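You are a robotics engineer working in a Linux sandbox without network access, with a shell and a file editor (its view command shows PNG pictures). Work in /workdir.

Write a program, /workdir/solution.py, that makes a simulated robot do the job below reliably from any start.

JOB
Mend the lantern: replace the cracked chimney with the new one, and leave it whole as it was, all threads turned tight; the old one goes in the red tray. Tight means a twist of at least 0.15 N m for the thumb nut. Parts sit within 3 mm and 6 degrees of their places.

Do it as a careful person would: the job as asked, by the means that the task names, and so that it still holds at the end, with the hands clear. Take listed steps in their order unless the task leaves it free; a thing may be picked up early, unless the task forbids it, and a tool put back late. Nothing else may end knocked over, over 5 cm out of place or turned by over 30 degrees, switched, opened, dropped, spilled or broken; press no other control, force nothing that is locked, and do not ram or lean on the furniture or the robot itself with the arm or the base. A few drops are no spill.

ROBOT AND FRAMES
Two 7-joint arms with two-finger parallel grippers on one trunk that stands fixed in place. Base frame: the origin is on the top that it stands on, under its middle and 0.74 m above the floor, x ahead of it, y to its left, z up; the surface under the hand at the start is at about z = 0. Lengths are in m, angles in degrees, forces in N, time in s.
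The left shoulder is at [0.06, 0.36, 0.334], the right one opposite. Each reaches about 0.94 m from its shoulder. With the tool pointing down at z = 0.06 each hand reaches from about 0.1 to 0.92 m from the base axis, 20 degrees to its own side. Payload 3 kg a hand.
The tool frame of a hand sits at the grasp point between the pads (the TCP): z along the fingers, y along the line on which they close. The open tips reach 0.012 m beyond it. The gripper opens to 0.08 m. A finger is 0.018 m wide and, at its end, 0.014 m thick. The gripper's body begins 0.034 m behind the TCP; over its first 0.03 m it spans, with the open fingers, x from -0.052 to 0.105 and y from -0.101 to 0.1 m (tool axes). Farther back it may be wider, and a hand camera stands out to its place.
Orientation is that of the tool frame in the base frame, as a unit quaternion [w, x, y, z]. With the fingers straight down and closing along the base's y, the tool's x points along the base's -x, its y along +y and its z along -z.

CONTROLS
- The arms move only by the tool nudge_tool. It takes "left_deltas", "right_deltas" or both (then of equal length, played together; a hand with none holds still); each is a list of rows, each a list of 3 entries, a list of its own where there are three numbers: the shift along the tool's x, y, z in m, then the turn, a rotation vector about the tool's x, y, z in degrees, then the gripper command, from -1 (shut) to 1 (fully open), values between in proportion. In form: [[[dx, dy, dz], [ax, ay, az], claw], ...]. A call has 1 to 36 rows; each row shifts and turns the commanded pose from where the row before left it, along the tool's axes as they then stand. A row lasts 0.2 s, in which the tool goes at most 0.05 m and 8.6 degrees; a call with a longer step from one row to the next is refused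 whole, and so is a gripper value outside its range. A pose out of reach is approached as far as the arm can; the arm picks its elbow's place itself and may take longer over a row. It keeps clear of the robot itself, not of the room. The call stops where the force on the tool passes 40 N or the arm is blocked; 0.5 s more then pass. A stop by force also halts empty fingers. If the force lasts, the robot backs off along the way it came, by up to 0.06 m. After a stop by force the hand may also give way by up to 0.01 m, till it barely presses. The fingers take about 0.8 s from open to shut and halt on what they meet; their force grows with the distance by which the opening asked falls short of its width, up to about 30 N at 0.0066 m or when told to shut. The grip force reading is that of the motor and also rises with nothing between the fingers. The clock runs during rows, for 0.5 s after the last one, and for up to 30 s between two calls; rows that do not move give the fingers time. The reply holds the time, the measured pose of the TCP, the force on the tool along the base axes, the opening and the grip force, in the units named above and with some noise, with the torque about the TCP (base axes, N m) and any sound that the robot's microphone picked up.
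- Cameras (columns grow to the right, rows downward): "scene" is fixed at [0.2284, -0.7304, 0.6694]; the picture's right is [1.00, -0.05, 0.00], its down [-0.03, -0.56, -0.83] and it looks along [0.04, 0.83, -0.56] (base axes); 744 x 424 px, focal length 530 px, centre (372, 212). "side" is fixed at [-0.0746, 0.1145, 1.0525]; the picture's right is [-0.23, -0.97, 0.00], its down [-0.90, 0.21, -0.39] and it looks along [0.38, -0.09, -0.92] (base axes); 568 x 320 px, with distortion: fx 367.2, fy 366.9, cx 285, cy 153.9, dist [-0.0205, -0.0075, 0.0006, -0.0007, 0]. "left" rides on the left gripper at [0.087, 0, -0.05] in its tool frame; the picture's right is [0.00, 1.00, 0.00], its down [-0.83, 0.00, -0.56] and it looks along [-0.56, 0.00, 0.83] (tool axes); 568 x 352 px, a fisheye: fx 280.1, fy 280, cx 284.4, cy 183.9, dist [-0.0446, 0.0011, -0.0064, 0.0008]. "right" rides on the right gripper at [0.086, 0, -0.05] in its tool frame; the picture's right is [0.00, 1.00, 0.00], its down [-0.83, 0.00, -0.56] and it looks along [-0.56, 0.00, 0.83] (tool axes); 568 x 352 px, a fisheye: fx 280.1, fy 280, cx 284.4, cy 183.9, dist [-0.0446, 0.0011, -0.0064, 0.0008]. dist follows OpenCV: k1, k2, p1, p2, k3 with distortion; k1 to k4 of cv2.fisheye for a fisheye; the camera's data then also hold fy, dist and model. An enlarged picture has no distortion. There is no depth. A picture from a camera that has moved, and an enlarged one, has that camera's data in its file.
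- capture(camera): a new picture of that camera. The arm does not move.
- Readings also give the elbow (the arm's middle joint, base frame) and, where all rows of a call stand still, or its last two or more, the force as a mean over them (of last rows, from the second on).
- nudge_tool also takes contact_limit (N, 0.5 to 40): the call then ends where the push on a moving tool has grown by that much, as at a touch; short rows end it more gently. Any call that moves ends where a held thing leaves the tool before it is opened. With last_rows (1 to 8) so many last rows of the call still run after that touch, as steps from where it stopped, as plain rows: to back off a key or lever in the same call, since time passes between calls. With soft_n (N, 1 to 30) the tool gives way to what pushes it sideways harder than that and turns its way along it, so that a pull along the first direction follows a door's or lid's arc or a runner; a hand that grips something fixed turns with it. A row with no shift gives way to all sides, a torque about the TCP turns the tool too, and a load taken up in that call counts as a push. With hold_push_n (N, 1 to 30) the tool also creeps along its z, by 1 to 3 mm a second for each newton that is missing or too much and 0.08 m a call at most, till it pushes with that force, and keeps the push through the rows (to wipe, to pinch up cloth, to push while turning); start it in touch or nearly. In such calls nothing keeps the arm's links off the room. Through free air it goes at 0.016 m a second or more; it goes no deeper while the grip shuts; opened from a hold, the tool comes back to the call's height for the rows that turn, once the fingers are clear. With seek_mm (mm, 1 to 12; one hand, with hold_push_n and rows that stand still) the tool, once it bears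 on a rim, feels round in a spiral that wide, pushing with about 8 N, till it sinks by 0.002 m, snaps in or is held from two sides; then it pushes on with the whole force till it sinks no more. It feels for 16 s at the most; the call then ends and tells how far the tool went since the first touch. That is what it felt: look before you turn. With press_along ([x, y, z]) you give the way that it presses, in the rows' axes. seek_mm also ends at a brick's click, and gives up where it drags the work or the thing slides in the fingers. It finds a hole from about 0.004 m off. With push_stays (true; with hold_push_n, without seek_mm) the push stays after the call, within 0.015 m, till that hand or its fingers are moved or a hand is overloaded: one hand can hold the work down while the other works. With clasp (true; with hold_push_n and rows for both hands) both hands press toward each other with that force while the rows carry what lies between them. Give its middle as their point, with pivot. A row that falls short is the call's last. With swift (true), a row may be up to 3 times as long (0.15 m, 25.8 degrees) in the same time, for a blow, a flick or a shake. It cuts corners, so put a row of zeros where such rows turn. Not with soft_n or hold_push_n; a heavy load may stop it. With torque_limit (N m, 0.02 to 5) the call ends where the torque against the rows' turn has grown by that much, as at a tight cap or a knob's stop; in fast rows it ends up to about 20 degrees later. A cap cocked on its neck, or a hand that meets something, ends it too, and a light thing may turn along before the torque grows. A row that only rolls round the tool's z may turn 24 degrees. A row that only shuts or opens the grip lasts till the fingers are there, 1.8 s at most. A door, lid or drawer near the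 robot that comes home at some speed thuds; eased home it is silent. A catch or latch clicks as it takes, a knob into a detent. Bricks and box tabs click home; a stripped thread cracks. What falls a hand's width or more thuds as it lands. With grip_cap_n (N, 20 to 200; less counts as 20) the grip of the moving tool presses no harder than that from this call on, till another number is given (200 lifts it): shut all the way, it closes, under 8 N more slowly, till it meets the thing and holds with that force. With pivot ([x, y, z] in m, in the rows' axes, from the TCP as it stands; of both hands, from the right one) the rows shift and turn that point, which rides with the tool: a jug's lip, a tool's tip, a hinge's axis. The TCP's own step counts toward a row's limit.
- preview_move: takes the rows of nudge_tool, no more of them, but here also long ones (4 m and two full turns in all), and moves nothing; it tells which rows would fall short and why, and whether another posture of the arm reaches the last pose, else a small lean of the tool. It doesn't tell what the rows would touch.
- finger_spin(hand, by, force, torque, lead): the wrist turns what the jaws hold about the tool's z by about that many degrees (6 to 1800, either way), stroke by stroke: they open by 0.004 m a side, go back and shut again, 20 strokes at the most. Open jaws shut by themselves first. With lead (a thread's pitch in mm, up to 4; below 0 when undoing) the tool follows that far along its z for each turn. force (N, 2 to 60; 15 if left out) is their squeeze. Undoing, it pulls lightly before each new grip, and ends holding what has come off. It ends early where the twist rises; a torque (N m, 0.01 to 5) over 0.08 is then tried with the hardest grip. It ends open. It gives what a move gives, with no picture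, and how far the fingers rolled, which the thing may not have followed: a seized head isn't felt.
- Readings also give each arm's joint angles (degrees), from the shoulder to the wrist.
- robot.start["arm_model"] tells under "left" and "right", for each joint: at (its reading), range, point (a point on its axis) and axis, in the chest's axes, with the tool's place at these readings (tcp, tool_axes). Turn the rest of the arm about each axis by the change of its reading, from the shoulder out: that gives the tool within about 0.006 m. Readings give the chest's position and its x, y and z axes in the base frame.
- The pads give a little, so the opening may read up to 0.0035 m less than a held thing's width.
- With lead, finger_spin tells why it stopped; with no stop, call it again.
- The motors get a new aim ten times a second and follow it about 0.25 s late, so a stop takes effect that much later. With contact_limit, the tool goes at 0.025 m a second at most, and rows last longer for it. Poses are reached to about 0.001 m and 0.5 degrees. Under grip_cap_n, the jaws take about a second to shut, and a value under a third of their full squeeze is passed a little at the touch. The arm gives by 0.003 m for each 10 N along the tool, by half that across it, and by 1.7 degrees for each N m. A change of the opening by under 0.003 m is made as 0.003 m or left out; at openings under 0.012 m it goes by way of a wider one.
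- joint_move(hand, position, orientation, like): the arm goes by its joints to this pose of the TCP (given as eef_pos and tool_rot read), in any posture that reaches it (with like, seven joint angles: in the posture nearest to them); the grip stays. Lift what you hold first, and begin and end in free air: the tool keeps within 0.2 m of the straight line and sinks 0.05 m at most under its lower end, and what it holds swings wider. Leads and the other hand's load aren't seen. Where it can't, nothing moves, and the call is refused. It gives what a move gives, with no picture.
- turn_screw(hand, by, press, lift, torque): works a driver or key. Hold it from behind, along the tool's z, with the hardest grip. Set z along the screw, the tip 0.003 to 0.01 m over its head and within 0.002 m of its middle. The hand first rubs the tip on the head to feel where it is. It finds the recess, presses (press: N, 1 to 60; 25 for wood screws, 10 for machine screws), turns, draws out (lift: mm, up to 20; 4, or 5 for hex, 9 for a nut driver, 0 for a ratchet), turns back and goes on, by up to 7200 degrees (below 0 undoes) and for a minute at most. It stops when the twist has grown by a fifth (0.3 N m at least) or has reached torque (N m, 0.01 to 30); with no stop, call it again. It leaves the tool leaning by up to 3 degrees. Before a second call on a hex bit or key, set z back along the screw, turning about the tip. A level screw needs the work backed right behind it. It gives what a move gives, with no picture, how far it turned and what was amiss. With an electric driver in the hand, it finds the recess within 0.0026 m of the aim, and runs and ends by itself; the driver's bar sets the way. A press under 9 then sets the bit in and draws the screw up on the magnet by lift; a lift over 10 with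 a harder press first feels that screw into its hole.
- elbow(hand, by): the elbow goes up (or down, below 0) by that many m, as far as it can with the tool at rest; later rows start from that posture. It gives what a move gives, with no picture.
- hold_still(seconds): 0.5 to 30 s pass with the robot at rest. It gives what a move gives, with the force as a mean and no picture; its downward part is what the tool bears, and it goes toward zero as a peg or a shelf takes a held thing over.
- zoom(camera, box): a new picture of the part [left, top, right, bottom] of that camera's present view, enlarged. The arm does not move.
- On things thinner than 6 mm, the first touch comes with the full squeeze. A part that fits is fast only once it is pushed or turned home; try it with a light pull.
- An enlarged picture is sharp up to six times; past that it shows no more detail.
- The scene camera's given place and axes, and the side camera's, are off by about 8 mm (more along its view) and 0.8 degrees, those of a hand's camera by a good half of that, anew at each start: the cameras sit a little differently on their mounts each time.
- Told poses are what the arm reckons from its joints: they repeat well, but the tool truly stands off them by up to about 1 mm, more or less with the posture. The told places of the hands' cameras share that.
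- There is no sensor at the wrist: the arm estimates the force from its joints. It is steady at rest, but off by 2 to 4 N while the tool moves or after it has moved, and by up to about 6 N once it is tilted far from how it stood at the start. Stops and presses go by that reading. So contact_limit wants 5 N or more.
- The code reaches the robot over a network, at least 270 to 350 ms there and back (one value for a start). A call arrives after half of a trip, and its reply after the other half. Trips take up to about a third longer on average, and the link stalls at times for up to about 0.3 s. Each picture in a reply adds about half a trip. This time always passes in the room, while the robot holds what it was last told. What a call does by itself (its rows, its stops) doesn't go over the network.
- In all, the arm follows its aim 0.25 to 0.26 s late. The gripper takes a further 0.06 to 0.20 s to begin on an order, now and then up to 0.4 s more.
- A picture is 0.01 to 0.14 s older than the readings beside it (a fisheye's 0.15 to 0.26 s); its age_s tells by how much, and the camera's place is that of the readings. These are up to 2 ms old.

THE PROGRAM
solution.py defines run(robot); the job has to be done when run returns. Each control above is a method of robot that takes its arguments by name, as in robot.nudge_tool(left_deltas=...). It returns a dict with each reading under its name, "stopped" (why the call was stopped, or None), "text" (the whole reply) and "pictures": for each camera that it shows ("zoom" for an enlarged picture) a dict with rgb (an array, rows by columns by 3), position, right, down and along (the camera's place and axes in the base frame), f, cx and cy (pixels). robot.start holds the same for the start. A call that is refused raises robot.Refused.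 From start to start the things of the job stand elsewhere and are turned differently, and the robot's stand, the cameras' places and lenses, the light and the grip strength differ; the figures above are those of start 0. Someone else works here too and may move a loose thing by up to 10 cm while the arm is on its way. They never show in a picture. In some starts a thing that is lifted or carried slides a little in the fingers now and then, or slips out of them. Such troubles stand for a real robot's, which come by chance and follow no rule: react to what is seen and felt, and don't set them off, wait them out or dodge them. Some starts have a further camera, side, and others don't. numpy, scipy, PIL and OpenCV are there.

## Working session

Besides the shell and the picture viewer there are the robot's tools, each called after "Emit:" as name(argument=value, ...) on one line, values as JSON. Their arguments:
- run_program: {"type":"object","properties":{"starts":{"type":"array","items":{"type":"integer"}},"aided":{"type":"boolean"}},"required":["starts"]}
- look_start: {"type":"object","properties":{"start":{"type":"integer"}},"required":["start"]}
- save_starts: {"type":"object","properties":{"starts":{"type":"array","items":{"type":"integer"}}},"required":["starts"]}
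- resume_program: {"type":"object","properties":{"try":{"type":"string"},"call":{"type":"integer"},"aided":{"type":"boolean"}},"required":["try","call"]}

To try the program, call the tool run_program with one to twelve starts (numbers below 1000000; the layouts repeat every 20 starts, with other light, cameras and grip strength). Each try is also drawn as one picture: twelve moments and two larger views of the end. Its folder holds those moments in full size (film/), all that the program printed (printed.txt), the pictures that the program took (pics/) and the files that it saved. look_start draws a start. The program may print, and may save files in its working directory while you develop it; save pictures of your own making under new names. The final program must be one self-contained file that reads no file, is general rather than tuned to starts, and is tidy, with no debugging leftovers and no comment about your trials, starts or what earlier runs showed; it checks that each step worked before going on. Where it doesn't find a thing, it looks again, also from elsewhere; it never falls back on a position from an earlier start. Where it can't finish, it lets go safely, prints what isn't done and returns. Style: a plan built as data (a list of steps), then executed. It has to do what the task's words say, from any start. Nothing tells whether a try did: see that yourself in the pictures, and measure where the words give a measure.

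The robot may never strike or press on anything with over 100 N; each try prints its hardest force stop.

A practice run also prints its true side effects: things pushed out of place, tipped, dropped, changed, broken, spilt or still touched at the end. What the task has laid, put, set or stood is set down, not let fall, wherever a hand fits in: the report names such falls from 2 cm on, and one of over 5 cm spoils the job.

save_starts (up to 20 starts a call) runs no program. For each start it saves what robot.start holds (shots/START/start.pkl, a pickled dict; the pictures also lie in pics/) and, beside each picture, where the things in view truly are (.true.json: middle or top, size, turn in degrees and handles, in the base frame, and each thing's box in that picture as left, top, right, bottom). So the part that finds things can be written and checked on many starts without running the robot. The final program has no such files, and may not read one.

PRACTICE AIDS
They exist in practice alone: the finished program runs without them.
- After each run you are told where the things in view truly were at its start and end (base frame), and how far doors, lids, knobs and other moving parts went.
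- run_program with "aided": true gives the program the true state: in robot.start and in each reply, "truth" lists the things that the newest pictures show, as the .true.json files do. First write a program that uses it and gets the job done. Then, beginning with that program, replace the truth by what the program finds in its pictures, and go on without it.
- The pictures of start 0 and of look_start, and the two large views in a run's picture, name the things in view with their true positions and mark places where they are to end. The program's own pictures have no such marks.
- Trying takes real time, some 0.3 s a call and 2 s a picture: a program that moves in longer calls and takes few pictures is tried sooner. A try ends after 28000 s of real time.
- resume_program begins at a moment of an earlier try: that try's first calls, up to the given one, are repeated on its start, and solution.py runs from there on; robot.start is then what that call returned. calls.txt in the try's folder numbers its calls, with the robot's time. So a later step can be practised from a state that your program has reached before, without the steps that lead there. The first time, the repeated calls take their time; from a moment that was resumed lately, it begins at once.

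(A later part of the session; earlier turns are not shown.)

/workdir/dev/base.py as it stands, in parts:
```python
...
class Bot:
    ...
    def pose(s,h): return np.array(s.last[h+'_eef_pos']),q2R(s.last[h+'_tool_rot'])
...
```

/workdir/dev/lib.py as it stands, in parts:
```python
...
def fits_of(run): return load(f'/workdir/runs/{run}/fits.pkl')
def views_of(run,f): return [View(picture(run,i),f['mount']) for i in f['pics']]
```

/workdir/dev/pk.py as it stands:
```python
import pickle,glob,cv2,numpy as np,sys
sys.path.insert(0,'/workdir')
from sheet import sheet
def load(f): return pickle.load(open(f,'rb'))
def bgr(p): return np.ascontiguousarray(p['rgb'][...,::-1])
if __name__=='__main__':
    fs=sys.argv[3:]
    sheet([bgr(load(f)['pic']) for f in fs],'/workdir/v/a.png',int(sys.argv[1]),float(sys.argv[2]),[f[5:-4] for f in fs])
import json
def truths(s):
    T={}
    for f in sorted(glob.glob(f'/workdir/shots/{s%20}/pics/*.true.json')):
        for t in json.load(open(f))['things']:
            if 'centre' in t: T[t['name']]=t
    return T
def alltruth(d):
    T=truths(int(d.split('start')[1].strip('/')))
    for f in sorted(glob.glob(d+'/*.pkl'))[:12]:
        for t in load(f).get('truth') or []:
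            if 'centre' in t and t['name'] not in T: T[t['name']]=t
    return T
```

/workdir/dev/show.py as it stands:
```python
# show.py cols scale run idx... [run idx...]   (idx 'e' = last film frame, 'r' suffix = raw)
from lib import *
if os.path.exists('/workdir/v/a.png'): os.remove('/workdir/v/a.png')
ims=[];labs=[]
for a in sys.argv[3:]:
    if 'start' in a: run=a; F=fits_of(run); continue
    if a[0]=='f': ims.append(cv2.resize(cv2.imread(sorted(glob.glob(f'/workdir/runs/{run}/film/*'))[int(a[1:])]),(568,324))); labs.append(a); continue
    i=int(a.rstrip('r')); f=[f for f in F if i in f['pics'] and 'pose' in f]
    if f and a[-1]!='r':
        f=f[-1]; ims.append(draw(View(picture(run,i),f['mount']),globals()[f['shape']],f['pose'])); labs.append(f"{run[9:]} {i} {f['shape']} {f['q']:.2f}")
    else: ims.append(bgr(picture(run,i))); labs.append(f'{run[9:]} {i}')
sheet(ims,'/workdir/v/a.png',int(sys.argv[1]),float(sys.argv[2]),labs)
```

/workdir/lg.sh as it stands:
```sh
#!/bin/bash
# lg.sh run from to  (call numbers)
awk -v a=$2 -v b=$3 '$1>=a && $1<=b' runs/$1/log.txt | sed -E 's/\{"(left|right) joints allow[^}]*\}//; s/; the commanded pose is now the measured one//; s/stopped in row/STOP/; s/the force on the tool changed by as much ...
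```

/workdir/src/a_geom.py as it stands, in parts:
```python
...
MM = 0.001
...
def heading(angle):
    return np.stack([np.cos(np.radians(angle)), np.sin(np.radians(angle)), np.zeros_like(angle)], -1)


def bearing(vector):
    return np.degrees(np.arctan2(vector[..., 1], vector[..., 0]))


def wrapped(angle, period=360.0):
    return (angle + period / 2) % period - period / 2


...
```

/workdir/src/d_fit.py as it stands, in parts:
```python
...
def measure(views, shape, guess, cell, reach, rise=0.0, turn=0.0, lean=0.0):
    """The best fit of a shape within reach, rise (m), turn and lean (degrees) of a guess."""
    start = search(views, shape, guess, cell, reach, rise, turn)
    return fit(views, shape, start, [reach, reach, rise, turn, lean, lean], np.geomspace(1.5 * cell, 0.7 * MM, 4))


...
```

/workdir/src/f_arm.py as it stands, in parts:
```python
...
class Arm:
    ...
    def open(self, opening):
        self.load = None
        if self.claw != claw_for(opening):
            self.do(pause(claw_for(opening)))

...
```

```bash
cd /workdir && cat > dev/qs.py <<'E'
from lib import *
from collections import defaultdict
G=defaultdict(list)
for d in sorted(glob.glob('/workdir/runs/'+sys.argv[1]+'*')):
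    for f in fits_of(os.path.basename(d)):
        if 'pose' in f: G[f['shape'][:-6],f['by'],len(f['pics'])].append(np.r_[f['q'],(f['pose'][:3]-f['truth'][:3])*1000 if f['truth'] is not None else [np.nan]*3])
for k,v in sorted(G.items()):
    v=np.array(v); e=np.hypot(v[:,1],v[:,2]); ok=~np.isnan(e)
    print(f'{str(k):42s} n={len(v):3d} q',np.percentile(v[:,0],[0,5,50]).round(2),*(('exy',np.percentile(e[ok],[50,95,100]).round(1),'ez',np.percentile(v[ok,3],[0,5,50,95,100]).round(1)) if ok.any() else ()))
E
python3 dev/qs.py 020; for s in 23 25 24 27 26 21; do echo $s; grep -B1 "TROUBLE.*not seen" runs/020_start$s/log.txt | grep FIT | cut -c1-150; done
```

```text
('bottom_rim', 'sight_load', 1)            n= 15 q [0.43 0.43 0.49] exy [1.1 1.4 1.8] ez [-0.5 -0.4  0.7  1.2  1.4]
('foot', 'look_closely', 1)                n= 22 q [0.49 0.51 0.54] exy [1.2 2.5 2.7] ez [-2.  -1.2 -0.7  0.4  0.7]
('foot', 'sight_again', 1)                 n=  4 q [0.58 0.58 0.61] exy [0.9 1.3 1.3] ez [-1.2 -1.1 -0.5 -0.4 -0.4]
('foot', 'sight_again', 2)                 n=  8 q [0.21 0.3  0.49] exy [1.4 2.2 2.5] ez [-1.6 -1.4 -0.4  0.3  0.5]
('foot_end', 'put_on_hood', 1)             n=  6 q [0.12 0.12 0.31] exy [1.3 2.  2.1] ez [-0.9 -0.8 -0.3  0.4  0.5]
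('hood', 'attempt', 1)                     n= 75 q [0.44 0.64 0.77] exy [1.3 7.1 9.4] ez [-5.7 -2.   0.1  5.3  9. ]
('hood', 'look_closely', 1)                n= 67 q [0.48 0.51 0.75] exy [1.2 5.6 9.6] ez [-6.4 -3.1  0.2  5.2  9.1]
('hood', 'sight_again', 1)                 n= 27 q [0.41 0.49 0.73] exy [1.3 1.8 1.9] ez [-0.3 -0.3  0.3  0.5  0.6]
('hood', 'sight_again', 2)                 n=  3 q [0.43 0.47 0.79] exy [1.2 1.3 1.3] ez [-0.  -0.   0.1  0.2  0.2]
('hood', 'sight_load', 1)                  n= 17 q [0.39 0.41 0.49] exy [1.1 1.7 1.9] ez [-0.6 -0.6  0.3  1.4  1.5]
('nut', 'look_closely', 1)                 n= 12 q [0.27 0.28 0.46] exy [ 6.  10.8 10.9] ez [-6.7 -6.7 -1.1  0.8  0.9]
('nut', 'meet_nut', 1)                     n= 28 q [0.8  0.83 0.9 ] exy [0.8 1.5 1.7] ez [-0.4 -0.1  0.4  1.   1.1]
('nut', 'sight_again', 1)                  n= 21 q [0.39 0.44 0.91] exy [ 1.  11.9 12.8] ez [-6.  -4.2  0.3  1.   1.1]
('nut', 'sight_again', 2)                  n=292 q [0.12 0.47 0.89] exy [0.8 1.5 2. ] ez [-0.4 -0.1  0.5  1.1  1.4]
('nut', 'sight_load', 1)                   n= 20 q [0.83 0.84 0.87] exy [0.7 1.2 1.5] ez [-0.5 -0.2  0.3  1.1  1.4]
('stud', 'start_nut', 2)                   n=  7 q [0.19 0.2  0.85] exy [1.6 2.  2.2] ez [0. 0. 0. 0. 0.]
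('stud', 'unscrew', 1)                     n= 13 q [0.87 0.87 1.  ] exy [0.9 1.9 2.1] ez [0. 0. 0. 0. 0.]
('top_rim', 'look_closely', 1)             n=  5 q [0.64 0.66 0.77] exy [0.5 1.1 1.1] ez [1.3 1.3 1.4 1.6 1.6]
('top_rim', 'sight_again', 1)              n= 31 q [0.38 0.45 0.65] exy [1.  1.6 1.8] ez [-0.3  0.1  0.7  1.7  1.8]
23
  52   91.1    FIT nut pics [23, 24] q=0.25 [330.8, -32.5, 148.5, 0.0, 0.0, 0.0] moved [-0.3, -0.5, 0.3, 0.0] err [-0.2, -0.5, 0.5] 87 tilt 0.0
 164  297.9    FIT nut pics [63, 64] q=0.17 [324.5, 78.6, 147.1, 0.0, 0.0, 0.0] moved [0.0, -0.2, 0.1, 0.0] err [-0.5, -0.4, 1.1] 86 tilt 0.0
 182  327.8    FIT nut pics [70, 71] q=0.18 [324.5, 78.2, 148.0, 0.0, 0.0, 0.0] moved [-0.2, -0.6, 0.5, 0.0] err [-0.5, -0.8, 1.0] 85 tilt 0.0
 194  344.9    FIT nut pics [75, 76] q=0.26 [324.4, 78.6, 147.6, 0.0, 0.0, 0.0] moved [-0.1, -0.8, -0.0, 0.0] err [-0.6, -0.4, 0.6] 85 tilt 0.0
 206  361.7    FIT nut pics [80, 81] q=0.29 [324.2, 78.8, 147.7, 0.0, 0.0, 0.0] moved [-0.2, -0.6, -0.3, 0.0] err [-0.8, -0.2, 0.7] 85 tilt 0.0
 218  378.7    FIT nut pics [85, 86] q=0.15 [324.1, 78.8, 147.4, 0.0, 0.0, 0.0] moved [-0.5, -0.5, -0.4, 0.0] err [-0.9, -0.2, 0.4] 85 tilt 0.0
25
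  54   89.3    FIT nut pics [21, 22] q=0.15 [524.6, 124.3, 147.8, 0.0, 0.0, 0.0] moved [0.2, -0.2, 0.2, 0.0] err [0.6, 0.3, -0.2] 16 tilt 0.0
  66  107.3    FIT nut pics [26, 27] q=0.20 [523.2, 124.6, 147.9, 0.0, 0.0, 0.0] moved [0.1, -0.0, 0.1, 0.0] err [-0.8, 0.6, -0.1] 16 tilt 0.0
  78  125.1    FIT nut pics [31, 32] q=0.21 [523.5, 124.5, 147.9, 0.0, 0.0, 0.0] moved [0.2, -0.0, -0.1, 0.0] err [-0.5, 0.5, -0.1] 16 tilt 0.0
  90  142.9    FIT nut pics [36, 37] q=0.13 [524.5, 124.4, 148.0, 0.0, 0.0, 0.0] moved [1.1, 0.0, 0.1, 0.0] err [0.5, 0.4, -0.0] 16 tilt 0.0
 102  160.6    FIT nut pics [41, 42] q=0.29 [524.4, 124.5, 147.6, 0.0, 0.0, 0.0] moved [1.1, -0.0, -0.3, 0.0] err [0.4, 0.5, -0.4] 16 tilt 0.0
24
  65  118.8    FIT nut pics [27, 28] q=0.12 [280.5, -10.4, 150.0, 0.0, 0.0, 0.0] moved [-0.5, -0.1, 0.4, 0.0] err [-0.5, 0.6, 1.0] -63 tilt 0.0
27
 344  650.0    FIT foot pics [115, 116] q=0.21 [184.7, 47.4, -1.6, 87.5, 0.0, 0.0] moved [-0.5, 0.7, -0.6, -0.0] err [0.7, 0.4, -1.6] -1 tilt 0.0
 378  710.1    FIT foot_end pics [125] q=0.12 [185.1, 47.1, 0.0, 87.6, 0.0, 0.0] moved [-0.1, 0.2, 0.0, 0.0] err [1.1, 0.1, 0.0] -0 tilt 0.0
 417  792.1    FIT foot_end pics [136] q=0.12 [185.3, 47.2, -0.3, 87.8, 0.0, 0.0] moved [0.0, 0.2, 0.0, 0.0] err [1.3, 0.2, -0.3] -0 tilt 0.0
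 456  876.1    FIT foot_end pics [147] q=0.25 [185.4, 47.1, -0.9, 87.8, 0.0, 0.0] moved [-0.0, 0.3, 0.0, 0.0] err [1.4, 0.1, -0.9] -0 tilt 0.0
26
 628 1156.0    FIT stud pics [188, 189] q=0.22 [438.3, 121.9, 146.0, 0.0, 0.0, 0.0] moved [-0.3, -0.4, 0.0, 0.0] err [-1.6, 0.4, 0.0] 15 tilt 0.0
21
 569 1084.7    FIT nut pics [171] q=0.29 [665.9, -79.7, -1.6, 40.5, 0.0, 0.0] moved [0.8, -2.1, -1.2, 0.0] err [-5.1, -9.7, -1.6] -75 tilt 0.0
 575 1100.9    FIT nut pics [173] q=0.27 [665.9, -79.4, -1.9, 40.5, 0.0, 0.0] moved [0.8, -1.9, -1.5, 0.0] err [-5.1, -9.4, -1.9] -75 tilt 0.0
 605 1155.7    FIT stud pics [180, 181] q=0.19 [415.3, 66.6, 146.0, 0.0, 0.0, 0.0] moved [0.9, 0.2, 0.0, 0.0] err [-1.1, -1.2, 0.0] -74 tilt 0.0
```

```bash
cd /workdir && python3 dev/show.py 4 0.62 020_start23 63 64 020_start25 21 22 020_start27 116 125 020_start26 188 189 020_start21 171 173 170 180
```

```text
(no output)
```

View /workdir/v/a.png

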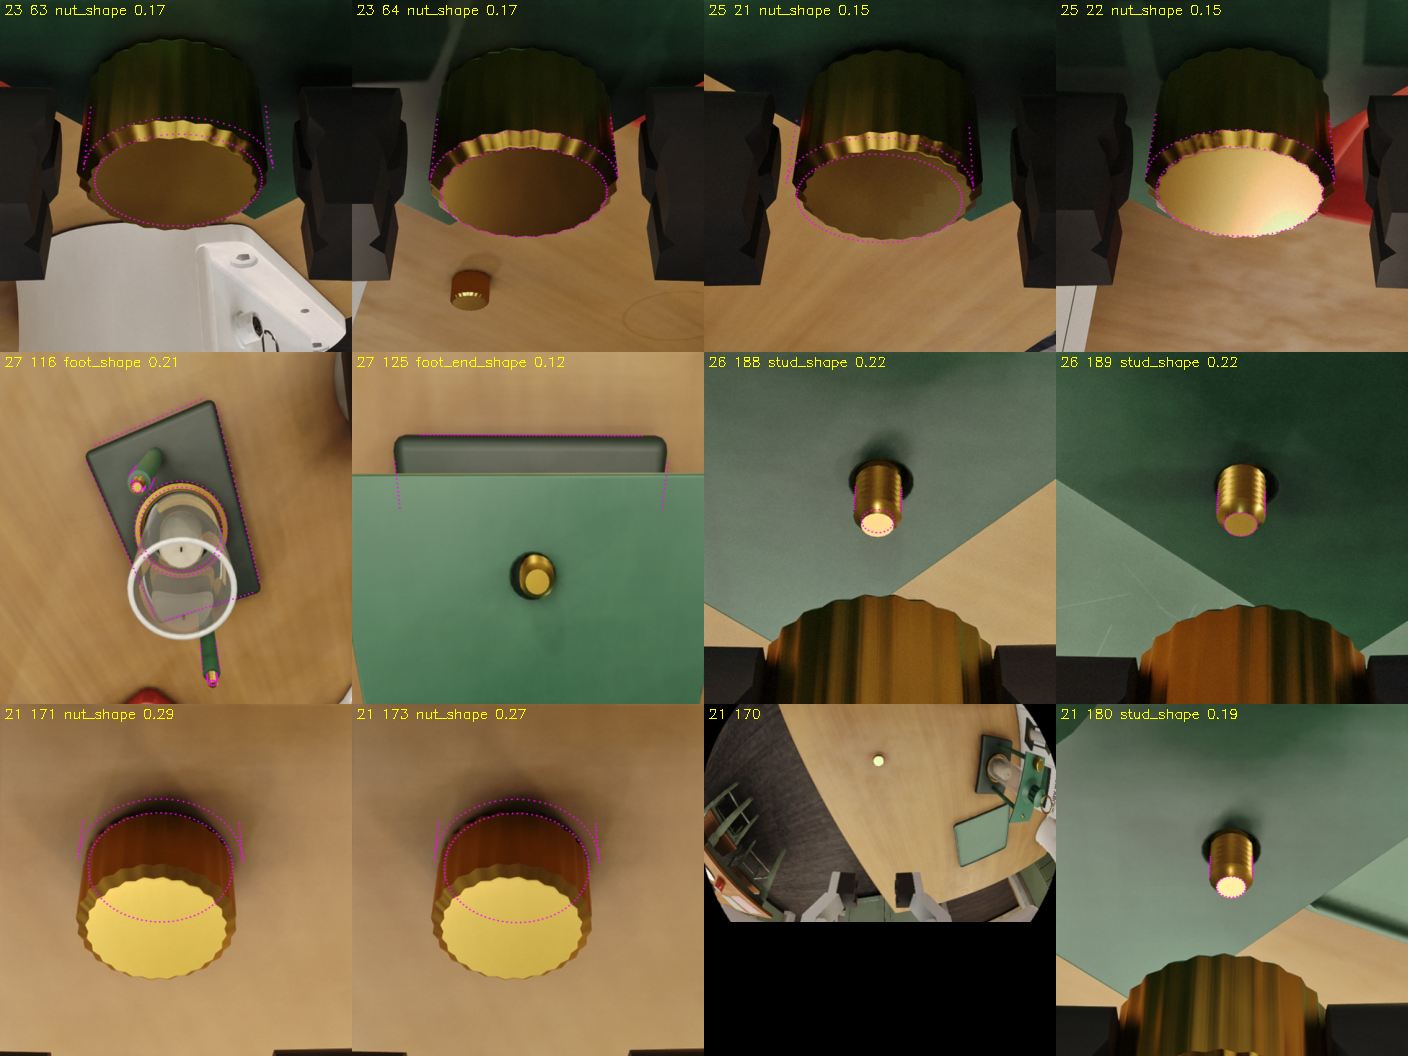

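```bash
cd /workdir/dev && cat > t11.py <<'E'
from lib import *
for s in(23,25,26,21,24):
  run=f'020_start{s}'
  for h in('left','right'):
    out=[]
    for f in [f for f in fits_of(run) if f['shape']=='nut_shape' and len(f['pics'])==2 and f['hand']==h][:40:3]:
        vs=views_of(run,f); ps=[]
        for v in vs:
            g=measure([v],nut_shape,f['pose'],.7*MM,2.8*MM,0); ps.append(g.pose[:3]); 
        y=np.mean([bearing(v.axes[:,2]) for v in vs]) if abs(bearing(vs[0].axes[:,2])-bearing(vs[1].axes[:,2]))<180 else np.mean([bearing(v.axes[:,2])%360 for v in vs])
        sg=np.sign(wrapped(bearing(vs[1].axes[:,2])-bearing(vs[0].axes[:,2])))
        d=(ps[1]-ps[0])*1000*sg; out.append(f"{'+' if sg>0 else '-'}({d@heading(y):.1f},{d@heading(y+90):.1f})")
    print(s,h[0],' '.join(out))
E
python3 t11.py; cd ..; ./lg.sh 020_start27 493 500; grep -m1 -n "TROUBLE.*does not get" runs/020_start24/log.txt
```

```text
23 l -(-0.3,0.0) -(-0.2,-0.0) -(-0.3,-0.0) -(-0.3,-0.0) -(-0.1,0.0)
23 r -(0.8,-0.1) -(1.2,-0.1) -(1.1,-0.2)
25 l -(-0.9,-0.0) -(-1.5,0.0) -(-1.3,-0.4)
25 r 
26 l -(-0.3,0.0) -(-0.1,-0.1) -(-0.3,-0.1) -(-0.1,-0.1) -(-0.0,-0.0) +(-0.1,-0.1) +(-0.4,-0.1) +(-0.4,-0.1) +(-0.7,-0.1) +(-0.2,-0.1) +(-0.9,-0.2)
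26 r -(-0.1,0.0) -(0.0,-0.0) -(-0.1,0.0) -(0.3,-0.0) -(-0.7,0.1) -(-0.0,0.1) +(-0.1,0.0) +(-0.3,0.0) +(-0.2,0.0) +(0.1,0.0) +(-0.1,-0.0)
21 l -(-0.6,-0.1) -(-0.0,-0.1) -(-0.4,-0.1) -(-0.5,-0.1) -(-0.7,-0.1) +(-0.4,-0.0) +(-0.2,-0.1) +(-0.2,-0.1) +(-0.4,-0.1) +(-0.2,-0.1)
21 r -(0.4,-0.0) -(0.2,-0.0) -(0.6,-0.0) -(-0.2,0.0) -(0.6,-0.0) +(0.5,-0.0) +(0.2,-0.0) +(0.5,-0.0) +(0.4,-0.0) +(0.2,-0.0)
24 l -(-0.7,-0.1) -(-0.1,-0.0) -(-1.2,-0.4) -(-0.4,-0.0) -(-0.3,-0.0)
24 r -(-0.6,-0.0) -(-0.8,-0.1) -(-0.4,-0.0) -(-0.7,-0.0) -(-0.1,-0.0)
 493 956.5 r 14 cl9 [185.2,48.2,221.7] y87.7 j7=-53.4 F [-2.3,-1.1,-2.7] Tz -0.03 gap 0.0041 42.0 
 494 957.6 r 1 d[-0.7,0.3,0.2] [183.8,49.2,221.4] y87.7 j7=-53.3 F [-1.1,-0.9,-3.6] Tz -0.02 gap 0.0041 42.5 
 495 958.6 r 1 d[0.3,-0.4,0.4] [184.1,47.7,222.1] y87.7 j7=-53.3 F [-0.3,0.3,-3.5] Tz -0.05 gap 0.0041 41.8 
 496 959.6 r 1 d[0.1,0.6,-0.1] [184.9,49.2,221.7] y87.7 j7=-53.3 F [-0.2,-1.2,-1.9] Tz 0.08 gap 0.0041 42.0 
 497 960.7 r 1 d[-0.5,-0.4,0.2] [183.5,48.9,222.4] y87.7 j7=-53.2 F [-1.0,0.4,-1.9] Tz 0.02 gap 0.0041 41.8 
 498 961.7 r 1 d[0.5,-0.2,-0.3] [183.9,47.8,221.9] y87.7 j7=-53.3 F [-1.5,0.1,-2.6] Tz 0.08 gap 0.0041 41.9 
 499 962.7 r 1 d[0.2,0.6,0.0] [184.7,49.2,221.7] y87.7 j7=-53.2 F [-1.3,-1.4,-4.4] Tz 0.01 gap 0.0041 41.9 
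 500 964.6 r 10 cl5 [184.9,48.9,216.3] y87.7 j7=-53.4 F [-2.6,-1.2,-2.6] Tz 0.02 gap 0.0041 42.7 STOP 5 (right hand): touch; the commanded pose now lies on the row's line
 500 964.6 TROUBLE the hood rests 9 mm off its height
294: 316  592.5 TROUBLE the left hand does not get to its place
```

```bash
cd /workdir/dev && cat > t12.py <<'E'
import re,glob,numpy as np
R=[]
for f in glob.glob('/workdir/runs/020_*/log.txt'):
    last={}; 
    for l in open(f):
        m=re.match(r'\s*\d+\s+[\d.]+ nudge (\w) (\d+) (d\[[^\]]*\])?\s*(\{[^}]*\})? ?\[([^\]]*)\]',l)
        if not m: continue
        h=m[1]; p=np.array(eval(m[5])); d=np.array(eval(m[3][1:])) if m[3] else None
        if h in last and d is not None and 0<np.linalg.norm(d)<3 and 'stopped' not in l:
            sh=np.array([60,360 if h=='l' else -360]); r=p[:2]-sh; reach=np.linalg.norm(r); r/=reach; B=np.array([[r[0],r[1],0],[-r[1],r[0],0],[0,0,1]])
            R.append(np.r_[B@d,B@(p-last[h][0]),B@last[h][1],reach,last[h][2]])
        last[h]=(p,p-last[h][0] if h in last else np.zeros(3),d is not None and np.linalg.norm(d)<3)
R=np.array(R); print(len(R))
for i,n in enumerate('rad tan z'.split()):
    d,a,pv=R[:,i],R[:,3+i],R[:,6+i]
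    for name,sel in(('same',(d*pv>0)&(abs(pv)>.4)&(R[:,10]>0)),('rev',(d*pv<0)&(abs(pv)>.4)&(R[:,10]>0)),('first',R[:,10]==0)):
        o=[]
        for lo,hi in((0,.12),(.12,.25),(.25,.45),(.45,.7),(.7,3)):
            k=sel&(abs(d)>=lo)&(abs(d)<hi); e=((a-d)*np.where(d<0,-1,1))[k]
            o.append(f'{k.sum():3d}:{e.mean():5.2f}±{e.std():.2f}' if k.sum()>2 else ' '*14)
        print(f'{n:3s} {name:5s}',' | '.join(o))
E
python3 t12.py; cd ..; ./lg.sh 020_start24 303 316; ./lg.sh 020_start22 655 672 140
```

```text
770
rad same   12: 0.11±0.47 |  10: 0.09±0.32 |   6: 0.16±0.44 |                |               
rad rev    29:-0.08±0.33 |  37: 0.04±0.36 |  86: 0.08±0.42 |  32: 0.33±0.47 |   7: 0.37±0.37
rad first  56:-0.02±0.26 |  48: 0.10±0.44 |  92:-0.00±0.44 |  66:-0.01±0.43 |  54:-0.06±0.43
tan same    8:-0.21±0.45 |                |   9:-0.06±0.42 |                |               
tan rev    17:-0.15±0.35 |  33: 0.01±0.31 | 110: 0.10±0.43 |  62: 0.45±0.44 |   5: 0.88±0.07
tan first  47:-0.07±0.44 |  57:-0.09±0.29 |  92: 0.11±0.46 |  57: 0.14±0.52 |  63:-0.03±0.56
z   same    8:-0.11±0.13 |   4:-0.13±0.19 |   9: 0.22±0.49 |                |               
z   rev    12:-0.09±0.24 |  26:-0.12±0.23 |  60: 0.01±0.41 |  56: 0.54±0.34 |   6: 0.77±0.21
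z   first 146:-0.02±0.35 |  45:-0.02±0.43 |  57:-0.03±0.43 |  33: 0.42±0.47 |  35: 0.02±0.60
 303 575.4 l 13 [272.4,328.3,398.6] y-53.7 j7=-62.7 F [-0.5,-1.4,-2.2] Tz -0.12 gap 0.058 20.5 
 304 575.4 SCAN TRAY [103] [275.0,327.5,0.0,10.0]:0.81 [275.0,377.5]:0.51 [225.0,320.0,0.0,10.0]:0.48
 305 575.4 FIT bottom_rim pics [104] q=0.46 [271.9,329.0,289.9,97.5] moved [-0.3,0.0,0.2,0.0] err [-0.1,1.0,0.9] -63 tilt 0.0
 306 577.4 l 1 d[2.5,-0.0,-0.2] [274.7,327.6,399.4] y-53.5 j7=-62.9 F [-0.7,-1.5,-2.0] Tz -0.09 gap 0.058 20.2 
 307 584.0 l 23 cl9 [275.1,328.2,256.9] y-53.6 j7=-92.7 F [-1.3,-1.0,-0.8] Tz 0.19 gap 0.058 20.1 {'left hand out of reach,approached as far as the arm can': "row 15 (row
 308 584.0 SCAN TRAY [105] [277.5,327.5,0.0,10.0]:0.73 [145.0,197.5]:0.00 [145.0,197.5]:0.00
 309 585.5 l 1 d[0.5,-0.6,-0.0] [275.4,327.3,256.0] y-53.6 j7=-92.0 F [-1.0,-0.8,-1.1] Tz 0.05 gap 0.058 20.3 
 310 586.5 l 14 cl9 [275.4,327.3,255.2] y-53.6 j7=-92.6 F [-0.8,-1.0,-0.4] Tz 0.0 gap 0.058 20.2 {'left hand out of reach,approached as far as the arm can': "row 1 (row 1
 311 587.5 l 14 [275.4,327.3,255.2] y-53.6 j7=-92.6 F [-0.8,-1.0,-0.5] Tz 0.01 gap 0.058 20.5 {'left hand out of reach,approached as far as the arm can': "row 1 (row 1: t
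 312 588.5 l 14 [275.4,327.3,255.2] y-53.6 j7=-92.6 F [-0.8,-0.9,-0.5] Tz 0.01 gap 0.058 20.9 {'left hand out of reach,approached as far as the arm can': "row 1 (row 1: t
 313 589.5 l 14 [275.4,327.3,255.2] y-53.6 j7=-92.6 F [-0.8,-0.9,-0.5] Tz 0.01 gap 0.058 21.0 {'left hand out of reach,approached as far as the arm can': "row 1 (row 1: t
 314 590.5 l 14 [275.4,327.3,255.2] y-53.6 j7=-92.6 F [-0.8,-0.9,-0.5] Tz 0.0 gap 0.058 20.4 {'left hand out of reach,approached as far as the arm can': "row 1 (row 1: th
 315 591.5 l 14 [275.4,327.3,255.2] y-53.6 j7=-92.6 F [-0.8,-0.9,-0.5] Tz 0.01 gap 0.058 20.0 {'left hand out of reach,approached as far as the arm can': "row 1 (row 1: t
 316 592.5 l 14 [275.4,327.3,255.2] y-53.6 j7=-92.6 F [-0.8,-0.9,-0.5] Tz 0.0 gap 0.058 20.1 {'left hand out of reach,approached as far as the arm can': "row 1 (row 1: th
 316 592.5 TROUBLE the left hand does not get to its place
 655 1183.3 r 1 d[-3.4,-0.9,-3.1] [698.0,-318.0,12.5] y8.5 j7=-29.7 F [7.8,-0.6,7.9] Tz 0.19 gap 0.032 0.1 
 656 1184.3 r 1 d[-2.6,-0.8,-3.4] [697.8,-318.0,12.4] y8.5 j7=-29.6 F [11.4,1.2,13.4] Tz 0.18 gap 0.0319 0.1 
 657 1185.3 r 1 d[-2.4,-0.9,-3.4] [697.7,-318.0,12.5] y8.6 j7=-29.8 F [14.9,3.1,17.7] Tz 0.18 gap 0.0319 0.0 
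 658 1186.3 r 1 d[-2.3,-0.9,-3.4] [697.7,-318.0,12.4] y8.6 j7=-29.7 F [20.2,2.8,23.3] Tz 0.15 gap 0.0319 0.1 
 659 1187.4 r 1 d[-2.3,-0.9,-3.3] [697.6,-318.2,12.5] y8.7 j7=-30.0 F [24.0,4.9,27.3] Tz 0.16 gap 0.0316 0.1 
 660 1188.4 r 1 d[-2.2,-0.6,-3.4] [697.3,-318.7,12.2] y8.6 j7=-29.6 F [24.1,4.7,31.8] Tz 0.13 gap 0.0317 0.0 
 660 1188.4 TROUBLE the right hand does not get to its place
 661 1190.9 r 8 [691.5,-321.5,282.5] y8.5 j7=-18.3 F [0.5,-2.2,0.7] Tz -0.06 gap 0.032 0.1 
 662 1191.9 r 1 d[-0.0,0.0,19.5] [692.7,-321.6,302.5] y8.4 j7=-17.3 F [-0.4,-1.1,-0.5] Tz -0.02 gap 0.032 0.1 
 663 1193.9 r 6 [696.3,-318.3,302.4] y48.7 j7=-55.5 F [1.2,-0.3,0.1] Tz 0.16 gap 0.032 0.1 
 664 1193.9 SCAN NUT [192] [700.4,-321.3,-6.0,0.0]:0.58 [567.9,-186.3,-6.0,0.0]:0.55 [832.9,-438.8,-6.0,0.0]:0.19
 665 1196.4 r 6 [701.1,-321.9,302.4] y8.1 j7=-17.8 F [-0.5,-2.2,-0.9] Tz -0.05 gap 0.032 0.0 
 666 1207.3 r 25 cl9 [701.5,-321.8,54.2] y8.3 j7=-28.1 F [-1.1,-2.4,0.1] Tz 0.09 gap 0.032 0.1 
 667 1207.3 FIT nut pics [193] q=0.44 [698.8,-318.9,-6.7,3.6] moved [-1.6,2.4,-0.7,0.0] err [-6.2,-0.9,-6.7] -76 tilt 0.0
 668 1208.8 r 1 d[-1.6,2.5,0.0] [700.3,-319.4,54.3] y8.4 j7=-28.0 F [0.2,-0.7,-0.3] Tz 0.05 gap 0.032 0.1 
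 669 1211.5 r 5 cl9 [700.6,-319.2,12.3] y8.4 j7=-29.0 F [1.9,1.2,-1.6] Tz 0.17 gap 0.032 0.1 STOP 5 (right hand): the force on the tool pass
 670 1212.9 r 1 d[-1.9,0.3,-4.0] cl9 [700.5,-319.2,12.2] y8.3 j7=-28.9 F [1.2,0.4,-0.8] Tz 0.14 gap 0.032 0.0 STOP 1 (right hand): touch; th
 670 1212.9 TROUBLE the right hand is kept from going down: STOP 1 (right hand): touch; the commanded pose now lies on the row's line,as far
 671 1215.3 r 8 [700.1,-319.0,301.8] y8.4 j7=-17.3 F [2.4,-0.2,-0.6] Tz 0.15 gap 0.032 0.1 
 672 1217.3 r 6 [699.2,-319.2,301.3] y49.0 j7=-55.2 F [0.9,-1.7,-0.6] Tz 0.09 gap 0.032 0.0 
```

```bash
cd /workdir && cat build.sh && wc -l src/*.py dev/*.py && cat src/a_geom.py src/b_view.py src/c_shapes.py
```

```text
#!/bin/bash
# build.sh [final]
cd /workdir
if [ "$1" = final ]; then cat src/*.py > solution.py; else cat src/*.py dev/harness.py $@ > solution.py; fi
python3 -m pyflakes solution.py 2>/dev/null; python3 -c "exec(open('solution.py').read())" && wc -l solution.py
   62 src/a_geom.py
   87 src/b_view.py
  127 src/c_shapes.py
  157 src/d_fit.py
   57 src/e_table.py
  221 src/f_arm.py
  445 src/g_job.py
   48 src/h_plan.py
   81 dev/base.py
   45 dev/common.py
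   21 dev/e1.py
   31 dev/e2.py
   33 dev/e3.py
   30 dev/e4.py
   44 dev/e5.py
   70 dev/harness.py
   46 dev/lib.py
   21 dev/pk.py
    9 dev/qs.py
   12 dev/show.py
   26 dev/stats.py
    4 dev/t10.py
   13 dev/t11.py
   21 dev/t12.py
   13 dev/t2.py
   11 dev/t3.py
   21 dev/t4.py
   13 dev/t5.py
   16 dev/t6.py
   24 dev/t7.py
   11 dev/t8.py
   22 dev/t9.py
   14 dev/t_cal.py
   16 dev/t_nut.py
    8 dev/t_scan.py
 1880 total
import itertools
from collections import namedtuple

import cv2
import numpy as np
from scipy import ndimage
from scipy.spatial.transform import Rotation

MM = 0.001
UP = np.array([0.0, 0.0, 1.0])


class Trouble(Exception):
    """A step did not come out as it should."""


def require(condition, complaint):
    if not condition:
        raise Trouble(complaint)


# ---------------------------------------------------------------- geometry
# A pose is [x, y, z, yaw, pitch, roll] (m, degrees) of the middle of a part's underside.

def pose_at(xy, z, yaw=0.0):
    return np.array([xy[0], xy[1], z, yaw, 0.0, 0.0])


def axes_of(pose):
    return Rotation.from_euler("ZYX", pose[3:], degrees=True).as_matrix()


def placed(pose, points):
    return np.asarray(points) @ axes_of(pose).T + pose[:3]


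def tilt_of(pose):
    return np.hypot(pose[4], pose[5])


def at(xy, z):
    return np.array([xy[0], xy[1], z], float)


def heading(angle):
    return np.stack([np.cos(np.radians(angle)), np.sin(np.radians(angle)), np.zeros_like(angle)], -1)


def bearing(vector):
    return np.degrees(np.arctan2(vector[..., 1], vector[..., 0]))


def wrapped(angle, period=360.0):
    return (angle + period / 2) % period - period / 2


def apart(a, b):
    return np.hypot(a[..., 0] - b[..., 0], a[..., 1] - b[..., 1])


def ramp(value, low, high):
    return np.clip((value - low) / (high - low), 0.0, 1.0)


# ---------------------------------------------------------------- pictures

class Camera:
    """A camera as it was told. mount corrects it: a shift (m) and a turn (degrees) in its own axes."""

    def __init__(self, picture, mount=np.zeros(6)):
        self.picture = picture
        self.size = np.array(picture["rgb"].shape[1::-1])
        self.set_mount(mount)

    def set_mount(self, mount):
        told = np.column_stack([self.picture[key] for key in ("right", "down", "along")])
        self.eye = self.picture["position"] + told @ mount[:3]
        self.axes = told @ Rotation.from_rotvec(mount[3:], degrees=True).as_matrix()

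    def project(self, points):
        cam = self.picture
        x, y, z = np.moveaxis((points - self.eye) @ self.axes, -1, 0)
        k = cam.get("dist")
        if cam.get("model") == "fisheye":
            r = np.hypot(x, y) + 1e-9
            t = np.minimum(np.arctan2(r, z), 1.4)
            bend = t * (1 + k[0] * t**2 + k[1] * t**4 + k[2] * t**6 + k[3] * t**8) / r
            x, y = x * bend, y * bend
        else:
            x, y = x / np.maximum(z, 1e-3), y / np.maximum(z, 1e-3)
            if k is not None:
                r2 = np.minimum(x * x + y * y, 2.0)
                bend = 1 + k[0] * r2 + k[1] * r2**2 + k[4] * r2**3
                x, y = x * bend, y * bend
        return np.stack([cam["f"] * x + cam["cx"], cam.get("fy", cam["f"]) * y + cam["cy"]], -1)

    def shows(self, pixels, margin=2.0):
        return np.all((pixels > margin) & (pixels < self.size - 1 - margin), axis=-1)

    def scale(self, point):
        """Pixels to the metre at a point."""
        side = np.cross(point - self.eye, self.axes[:, 1])
        ends = self.project(np.array([point, point + MM * side / np.linalg.norm(side)]))
        return np.linalg.norm(ends[1] - ends[0]) / MM


class View(Camera):
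    """A camera with its picture."""

    def __init__(self, picture, mount=np.zeros(6)):
        super().__init__(picture, mount)
        self.log = np.log(picture["rgb"].astype(np.float32) + 12)
        red, green, blue = cv2.split(self.log)
        self.tones = cv2.merge([(red + green + blue) / 3, 1.2 * (red - green), 0.8 * (green - blue)])

    def smooth(self, sigma):
        return cv2.GaussianBlur(self.tones, (0, 0), sigma)

    def grain(self, sigma):
        """Edge directions as (cos 2a, sin 2a), fading where there is no edge."""
        tones = self.smooth(sigma)
        gx, gy = (cv2.Sobel(tones, cv2.CV_32F, *d, scale=sigma / 8) for d in ((1, 0), (0, 1)))
        xx, yy, xy = (gx * gx).sum(-1), (gy * gy).sum(-1), (gx * gy).sum(-1)
        return cv2.merge([xx - yy, 2 * xy]) / (xx + yy + 0.04**2)[..., None]

    def colour(self, name):
        """How well each pixel fits the named colour, from 0 to 1."""
        red, green, blue = cv2.split(cv2.GaussianBlur(self.log, (0, 0), 0.7))
        warm, yellow = red - green, green - blue
        if name == "green":
            return ramp(-warm, -0.02, 0.1) * ramp(yellow, 0.05, 0.13)
        if name == "red":
            return ramp(warm - yellow, 0.1, 0.3) * ramp(warm, 0.3, 0.45)
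        if name == "wood":
            return (ramp(warm, 0.06, 0.13) * ramp(yellow, 0.22, 0.3) * ramp(warm - yellow, 0.1, 0.0)
                    * ramp(yellow, 0.85, 0.7) * ramp(green, 3.9, 4.2))
        if name == "not wood":
            return 1 - self.colour("wood")
        if name == "dark":
            return ramp(red, 4.85, 4.55) * ramp(warm, 0.2, 0.08)
        around = np.log(cv2.medianBlur(np.ascontiguousarray(self.picture["rgb"]), 21 if name == "pale" else 45) + np.float32(12))
        if name == "pale":
            return ramp(blue - around[..., 2], 0.04, 0.25)
        return ramp(np.abs(self.log - around).max(-1), 0.06, 0.2) * ramp(warm + yellow, 0.15, 0.3)


def sample(image, pixels):
    """Reads an image at a 2-d array of pixel positions."""
    return cv2.remap(image, pixels.astype(np.float32), None, cv2.INTER_LINEAR)


# ---------------------------------------------------------------- outlines of the parts
# A shape takes the camera's place in the part's frame and gives edge points with their directions.

PLATE = (0.072, 0.035, 0.004)   # the hood's plate: half length, half width, thickness
STUD_X = 0.056                  # from the lantern's middle to each stud
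NUT_R, NUT_H = 0.012, 0.014
GLASS_R, GLASS_H, RIM_R = 0.0276, 0.123, 0.0015
# Heights in the whole lantern.
GLASS_Z, COLLAR_Z, HOOD_Z, NUT_Z, STUD_Z = 0.018, 0.0288, 0.142, 0.146, 0.153


def joined(*curves):
    return np.vstack([c[0] for c in curves]), np.vstack([c[1] for c in curves])


def kept(curve, keep):
    return curve[0][keep], curve[1][keep]


def line(start, end, count):
    start, end = np.array(start, float), np.array(end, float)
    return np.linspace(start, end, count), np.tile((end - start) / np.linalg.norm(end - start), (count, 1))


def circle(radius, z, count, x=0.0):
    a = (np.arange(count) + 0.5) * 2 * np.pi / count
    return (np.column_stack([x + radius * np.cos(a), radius * np.sin(a), np.full(count, z)]),
            np.column_stack([-np.sin(a), np.cos(a), np.zeros(count)]))


def near_half(curve, eye):
    """The part of a circle on a round body that faces the camera."""
    points = curve[0]
    return kept(curve, ((points - points.mean(0)) * (eye - points))[:, :2].sum(1) > 0)


def rod(curve, radius, eye):
    """The two borders of a round rod that runs along the curve."""
    points, tangents = curve
    across = np.cross(tangents, points - eye)
    across *= radius / (np.linalg.norm(across, axis=1, keepdims=True) + 1e-12)
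    return joined((points + across, tangents), (points - across, tangents))


def slab(half_x, half_y, low, high, eye, corner, pitch):
    """A flat box's border: its lower edge where the side faces the camera, else its upper edge."""
    sides = []
    for axis, sign in itertools.product((0, 1), (1, -1)):
        out, run = ((half_x, half_y), (half_y, half_x))[axis]
        z = low if sign * eye[axis] > out else high
        ends = [np.r_[np.roll([sign * out, s * (run - corner)], axis), z] for s in (-1, 1)]
        sides.append(line(*ends, int(2 * run / pitch)))
    return joined(*sides)


def plate_shape(eye):
    return slab(PLATE[0], PLATE[1], 0.0, PLATE[2], eye, 2 * MM, 2 * MM)


def hood_shape(eye):
    return joined(plate_shape(eye), circle(0.0192, 0.0345, 36), near_half(circle(0.027, PLATE[2], 36), eye))


def stud_shape(eye):
    """A stud's tip and shank, from the nut's seat up."""
    return joined(circle(0.002, STUD_Z - NUT_Z, 24), rod(line(1 * MM * UP, 5 * MM * UP, 10), 0.003, eye))


def foot_end_shape(eye):
    """The end of the foot that shows under a hood in the fingers."""
    border = slab(0.075, 0.0497, 0.002, 0.016, eye, 8 * MM, 1.5 * MM)
    return kept(border, border[0][:, 0] * np.sign(eye[0]) > 0.052)


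def foot_shape(eye):
    curves = [slab(0.075, 0.0497, 0.002, 0.016, eye, 8 * MM, 4 * MM),
              circle(0.0361, COLLAR_Z, 60), circle(0.0321, COLLAR_Z, 60)]
    for x in (-STUD_X, STUD_X):
        curves += [circle(0.002, STUD_Z, 12, x), rod(line([x, 0, 0.144], [x, 0, 0.151], 7), 0.003, eye),
                   rod(line([x, 0, 0.11], [x, 0, 0.14], 7), 0.0054, eye)]
    return joined(*curves)


def nut_shape(eye):
    return joined(circle(0.01047, NUT_H, 96), near_half(circle(NUT_R, NUT_H - 1.2 * MM, 96), eye),
                  rod(line(3 * MM * UP, 12 * MM * UP, 12), NUT_R + 0.1 * MM, eye))


def top_rim_shape(eye):
    return rod(circle(GLASS_R, GLASS_H - RIM_R, 72), RIM_R, eye)


def bottom_rim_shape(eye):
    return rod(circle(GLASS_R, RIM_R, 72), RIM_R, eye)


# A patch is a flat area of one colour: its height on the part and its signed distance from the border.
Patch = namedtuple("Patch", "colour z distance margin")
# How a part is held: the TCP's height on it, the opening beforehand, the opening on it, the squeeze (N),
# and the outline that shows where it hangs.
Grip = namedtuple("Grip", "z opening width squeeze shape")
# period: the turn after which it looks the same (0 if round); cell: the grain of its edge search;
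# standoff: the TCP's height over its underside for a close look; radius: the room it takes up.
Kind = namedtuple("Kind", "shape patches period cell standoff radius grip", defaults=[None])


def box_patch(colour, z, half_x, half_y):
    return Patch(colour, z, lambda u, v: np.maximum(abs(u) - half_x, abs(v) - half_y), 0.016)


def ring_patch(colour, z, radius, half_width, margin):
    return Patch(colour, z, lambda u, v: abs(np.hypot(u, v) - radius) - half_width, margin)


LANTERN = Kind(hood_shape, [box_patch("green", PLATE[2], *PLATE[:2]), box_patch("not wood", 0.01 - HOOD_Z, 0.075, 0.05)],
               period=180, cell=2 * MM, standoff=0.148, radius=0.08)
FOOT = Kind(foot_shape, [box_patch("dark", 0.012, 0.075, 0.05), box_patch("not wood", 0.012, 0.075, 0.05)],
            period=180, cell=2 * MM, standoff=0.28, radius=0.08)
HOOD = Kind(hood_shape, [box_patch("green", PLATE[2], *PLATE[:2])],
            period=180, cell=2 * MM, standoff=0.148, radius=0.08, grip=Grip(0.065, 0.024, 0.0038, 200, hood_shape))
CHIMNEY = Kind(top_rim_shape, [ring_patch("pale", z, GLASS_R, 0.002, 0.008) for z in (GLASS_H - RIM_R,) * 2 + (RIM_R,)],
               period=0, cell=1.2 * MM, standoff=0.19, radius=0.03, grip=Grip(0.109, 0.08, 0.0573, 23, bottom_rim_shape))
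NUT = Kind(nut_shape, [ring_patch("brass", 0.007, 0.0, 0.013, 0.012)],
           period=0, cell=0.7 * MM, standoff=0.06, radius=0.012, grip=Grip(0.015, 0.032, 0.0227, 200, nut_shape))
TRAY = Kind(None, [box_patch("red", 0.02, 0.085, 0.085)], period=90, cell=None, standoff=0.27, radius=0.03)
```

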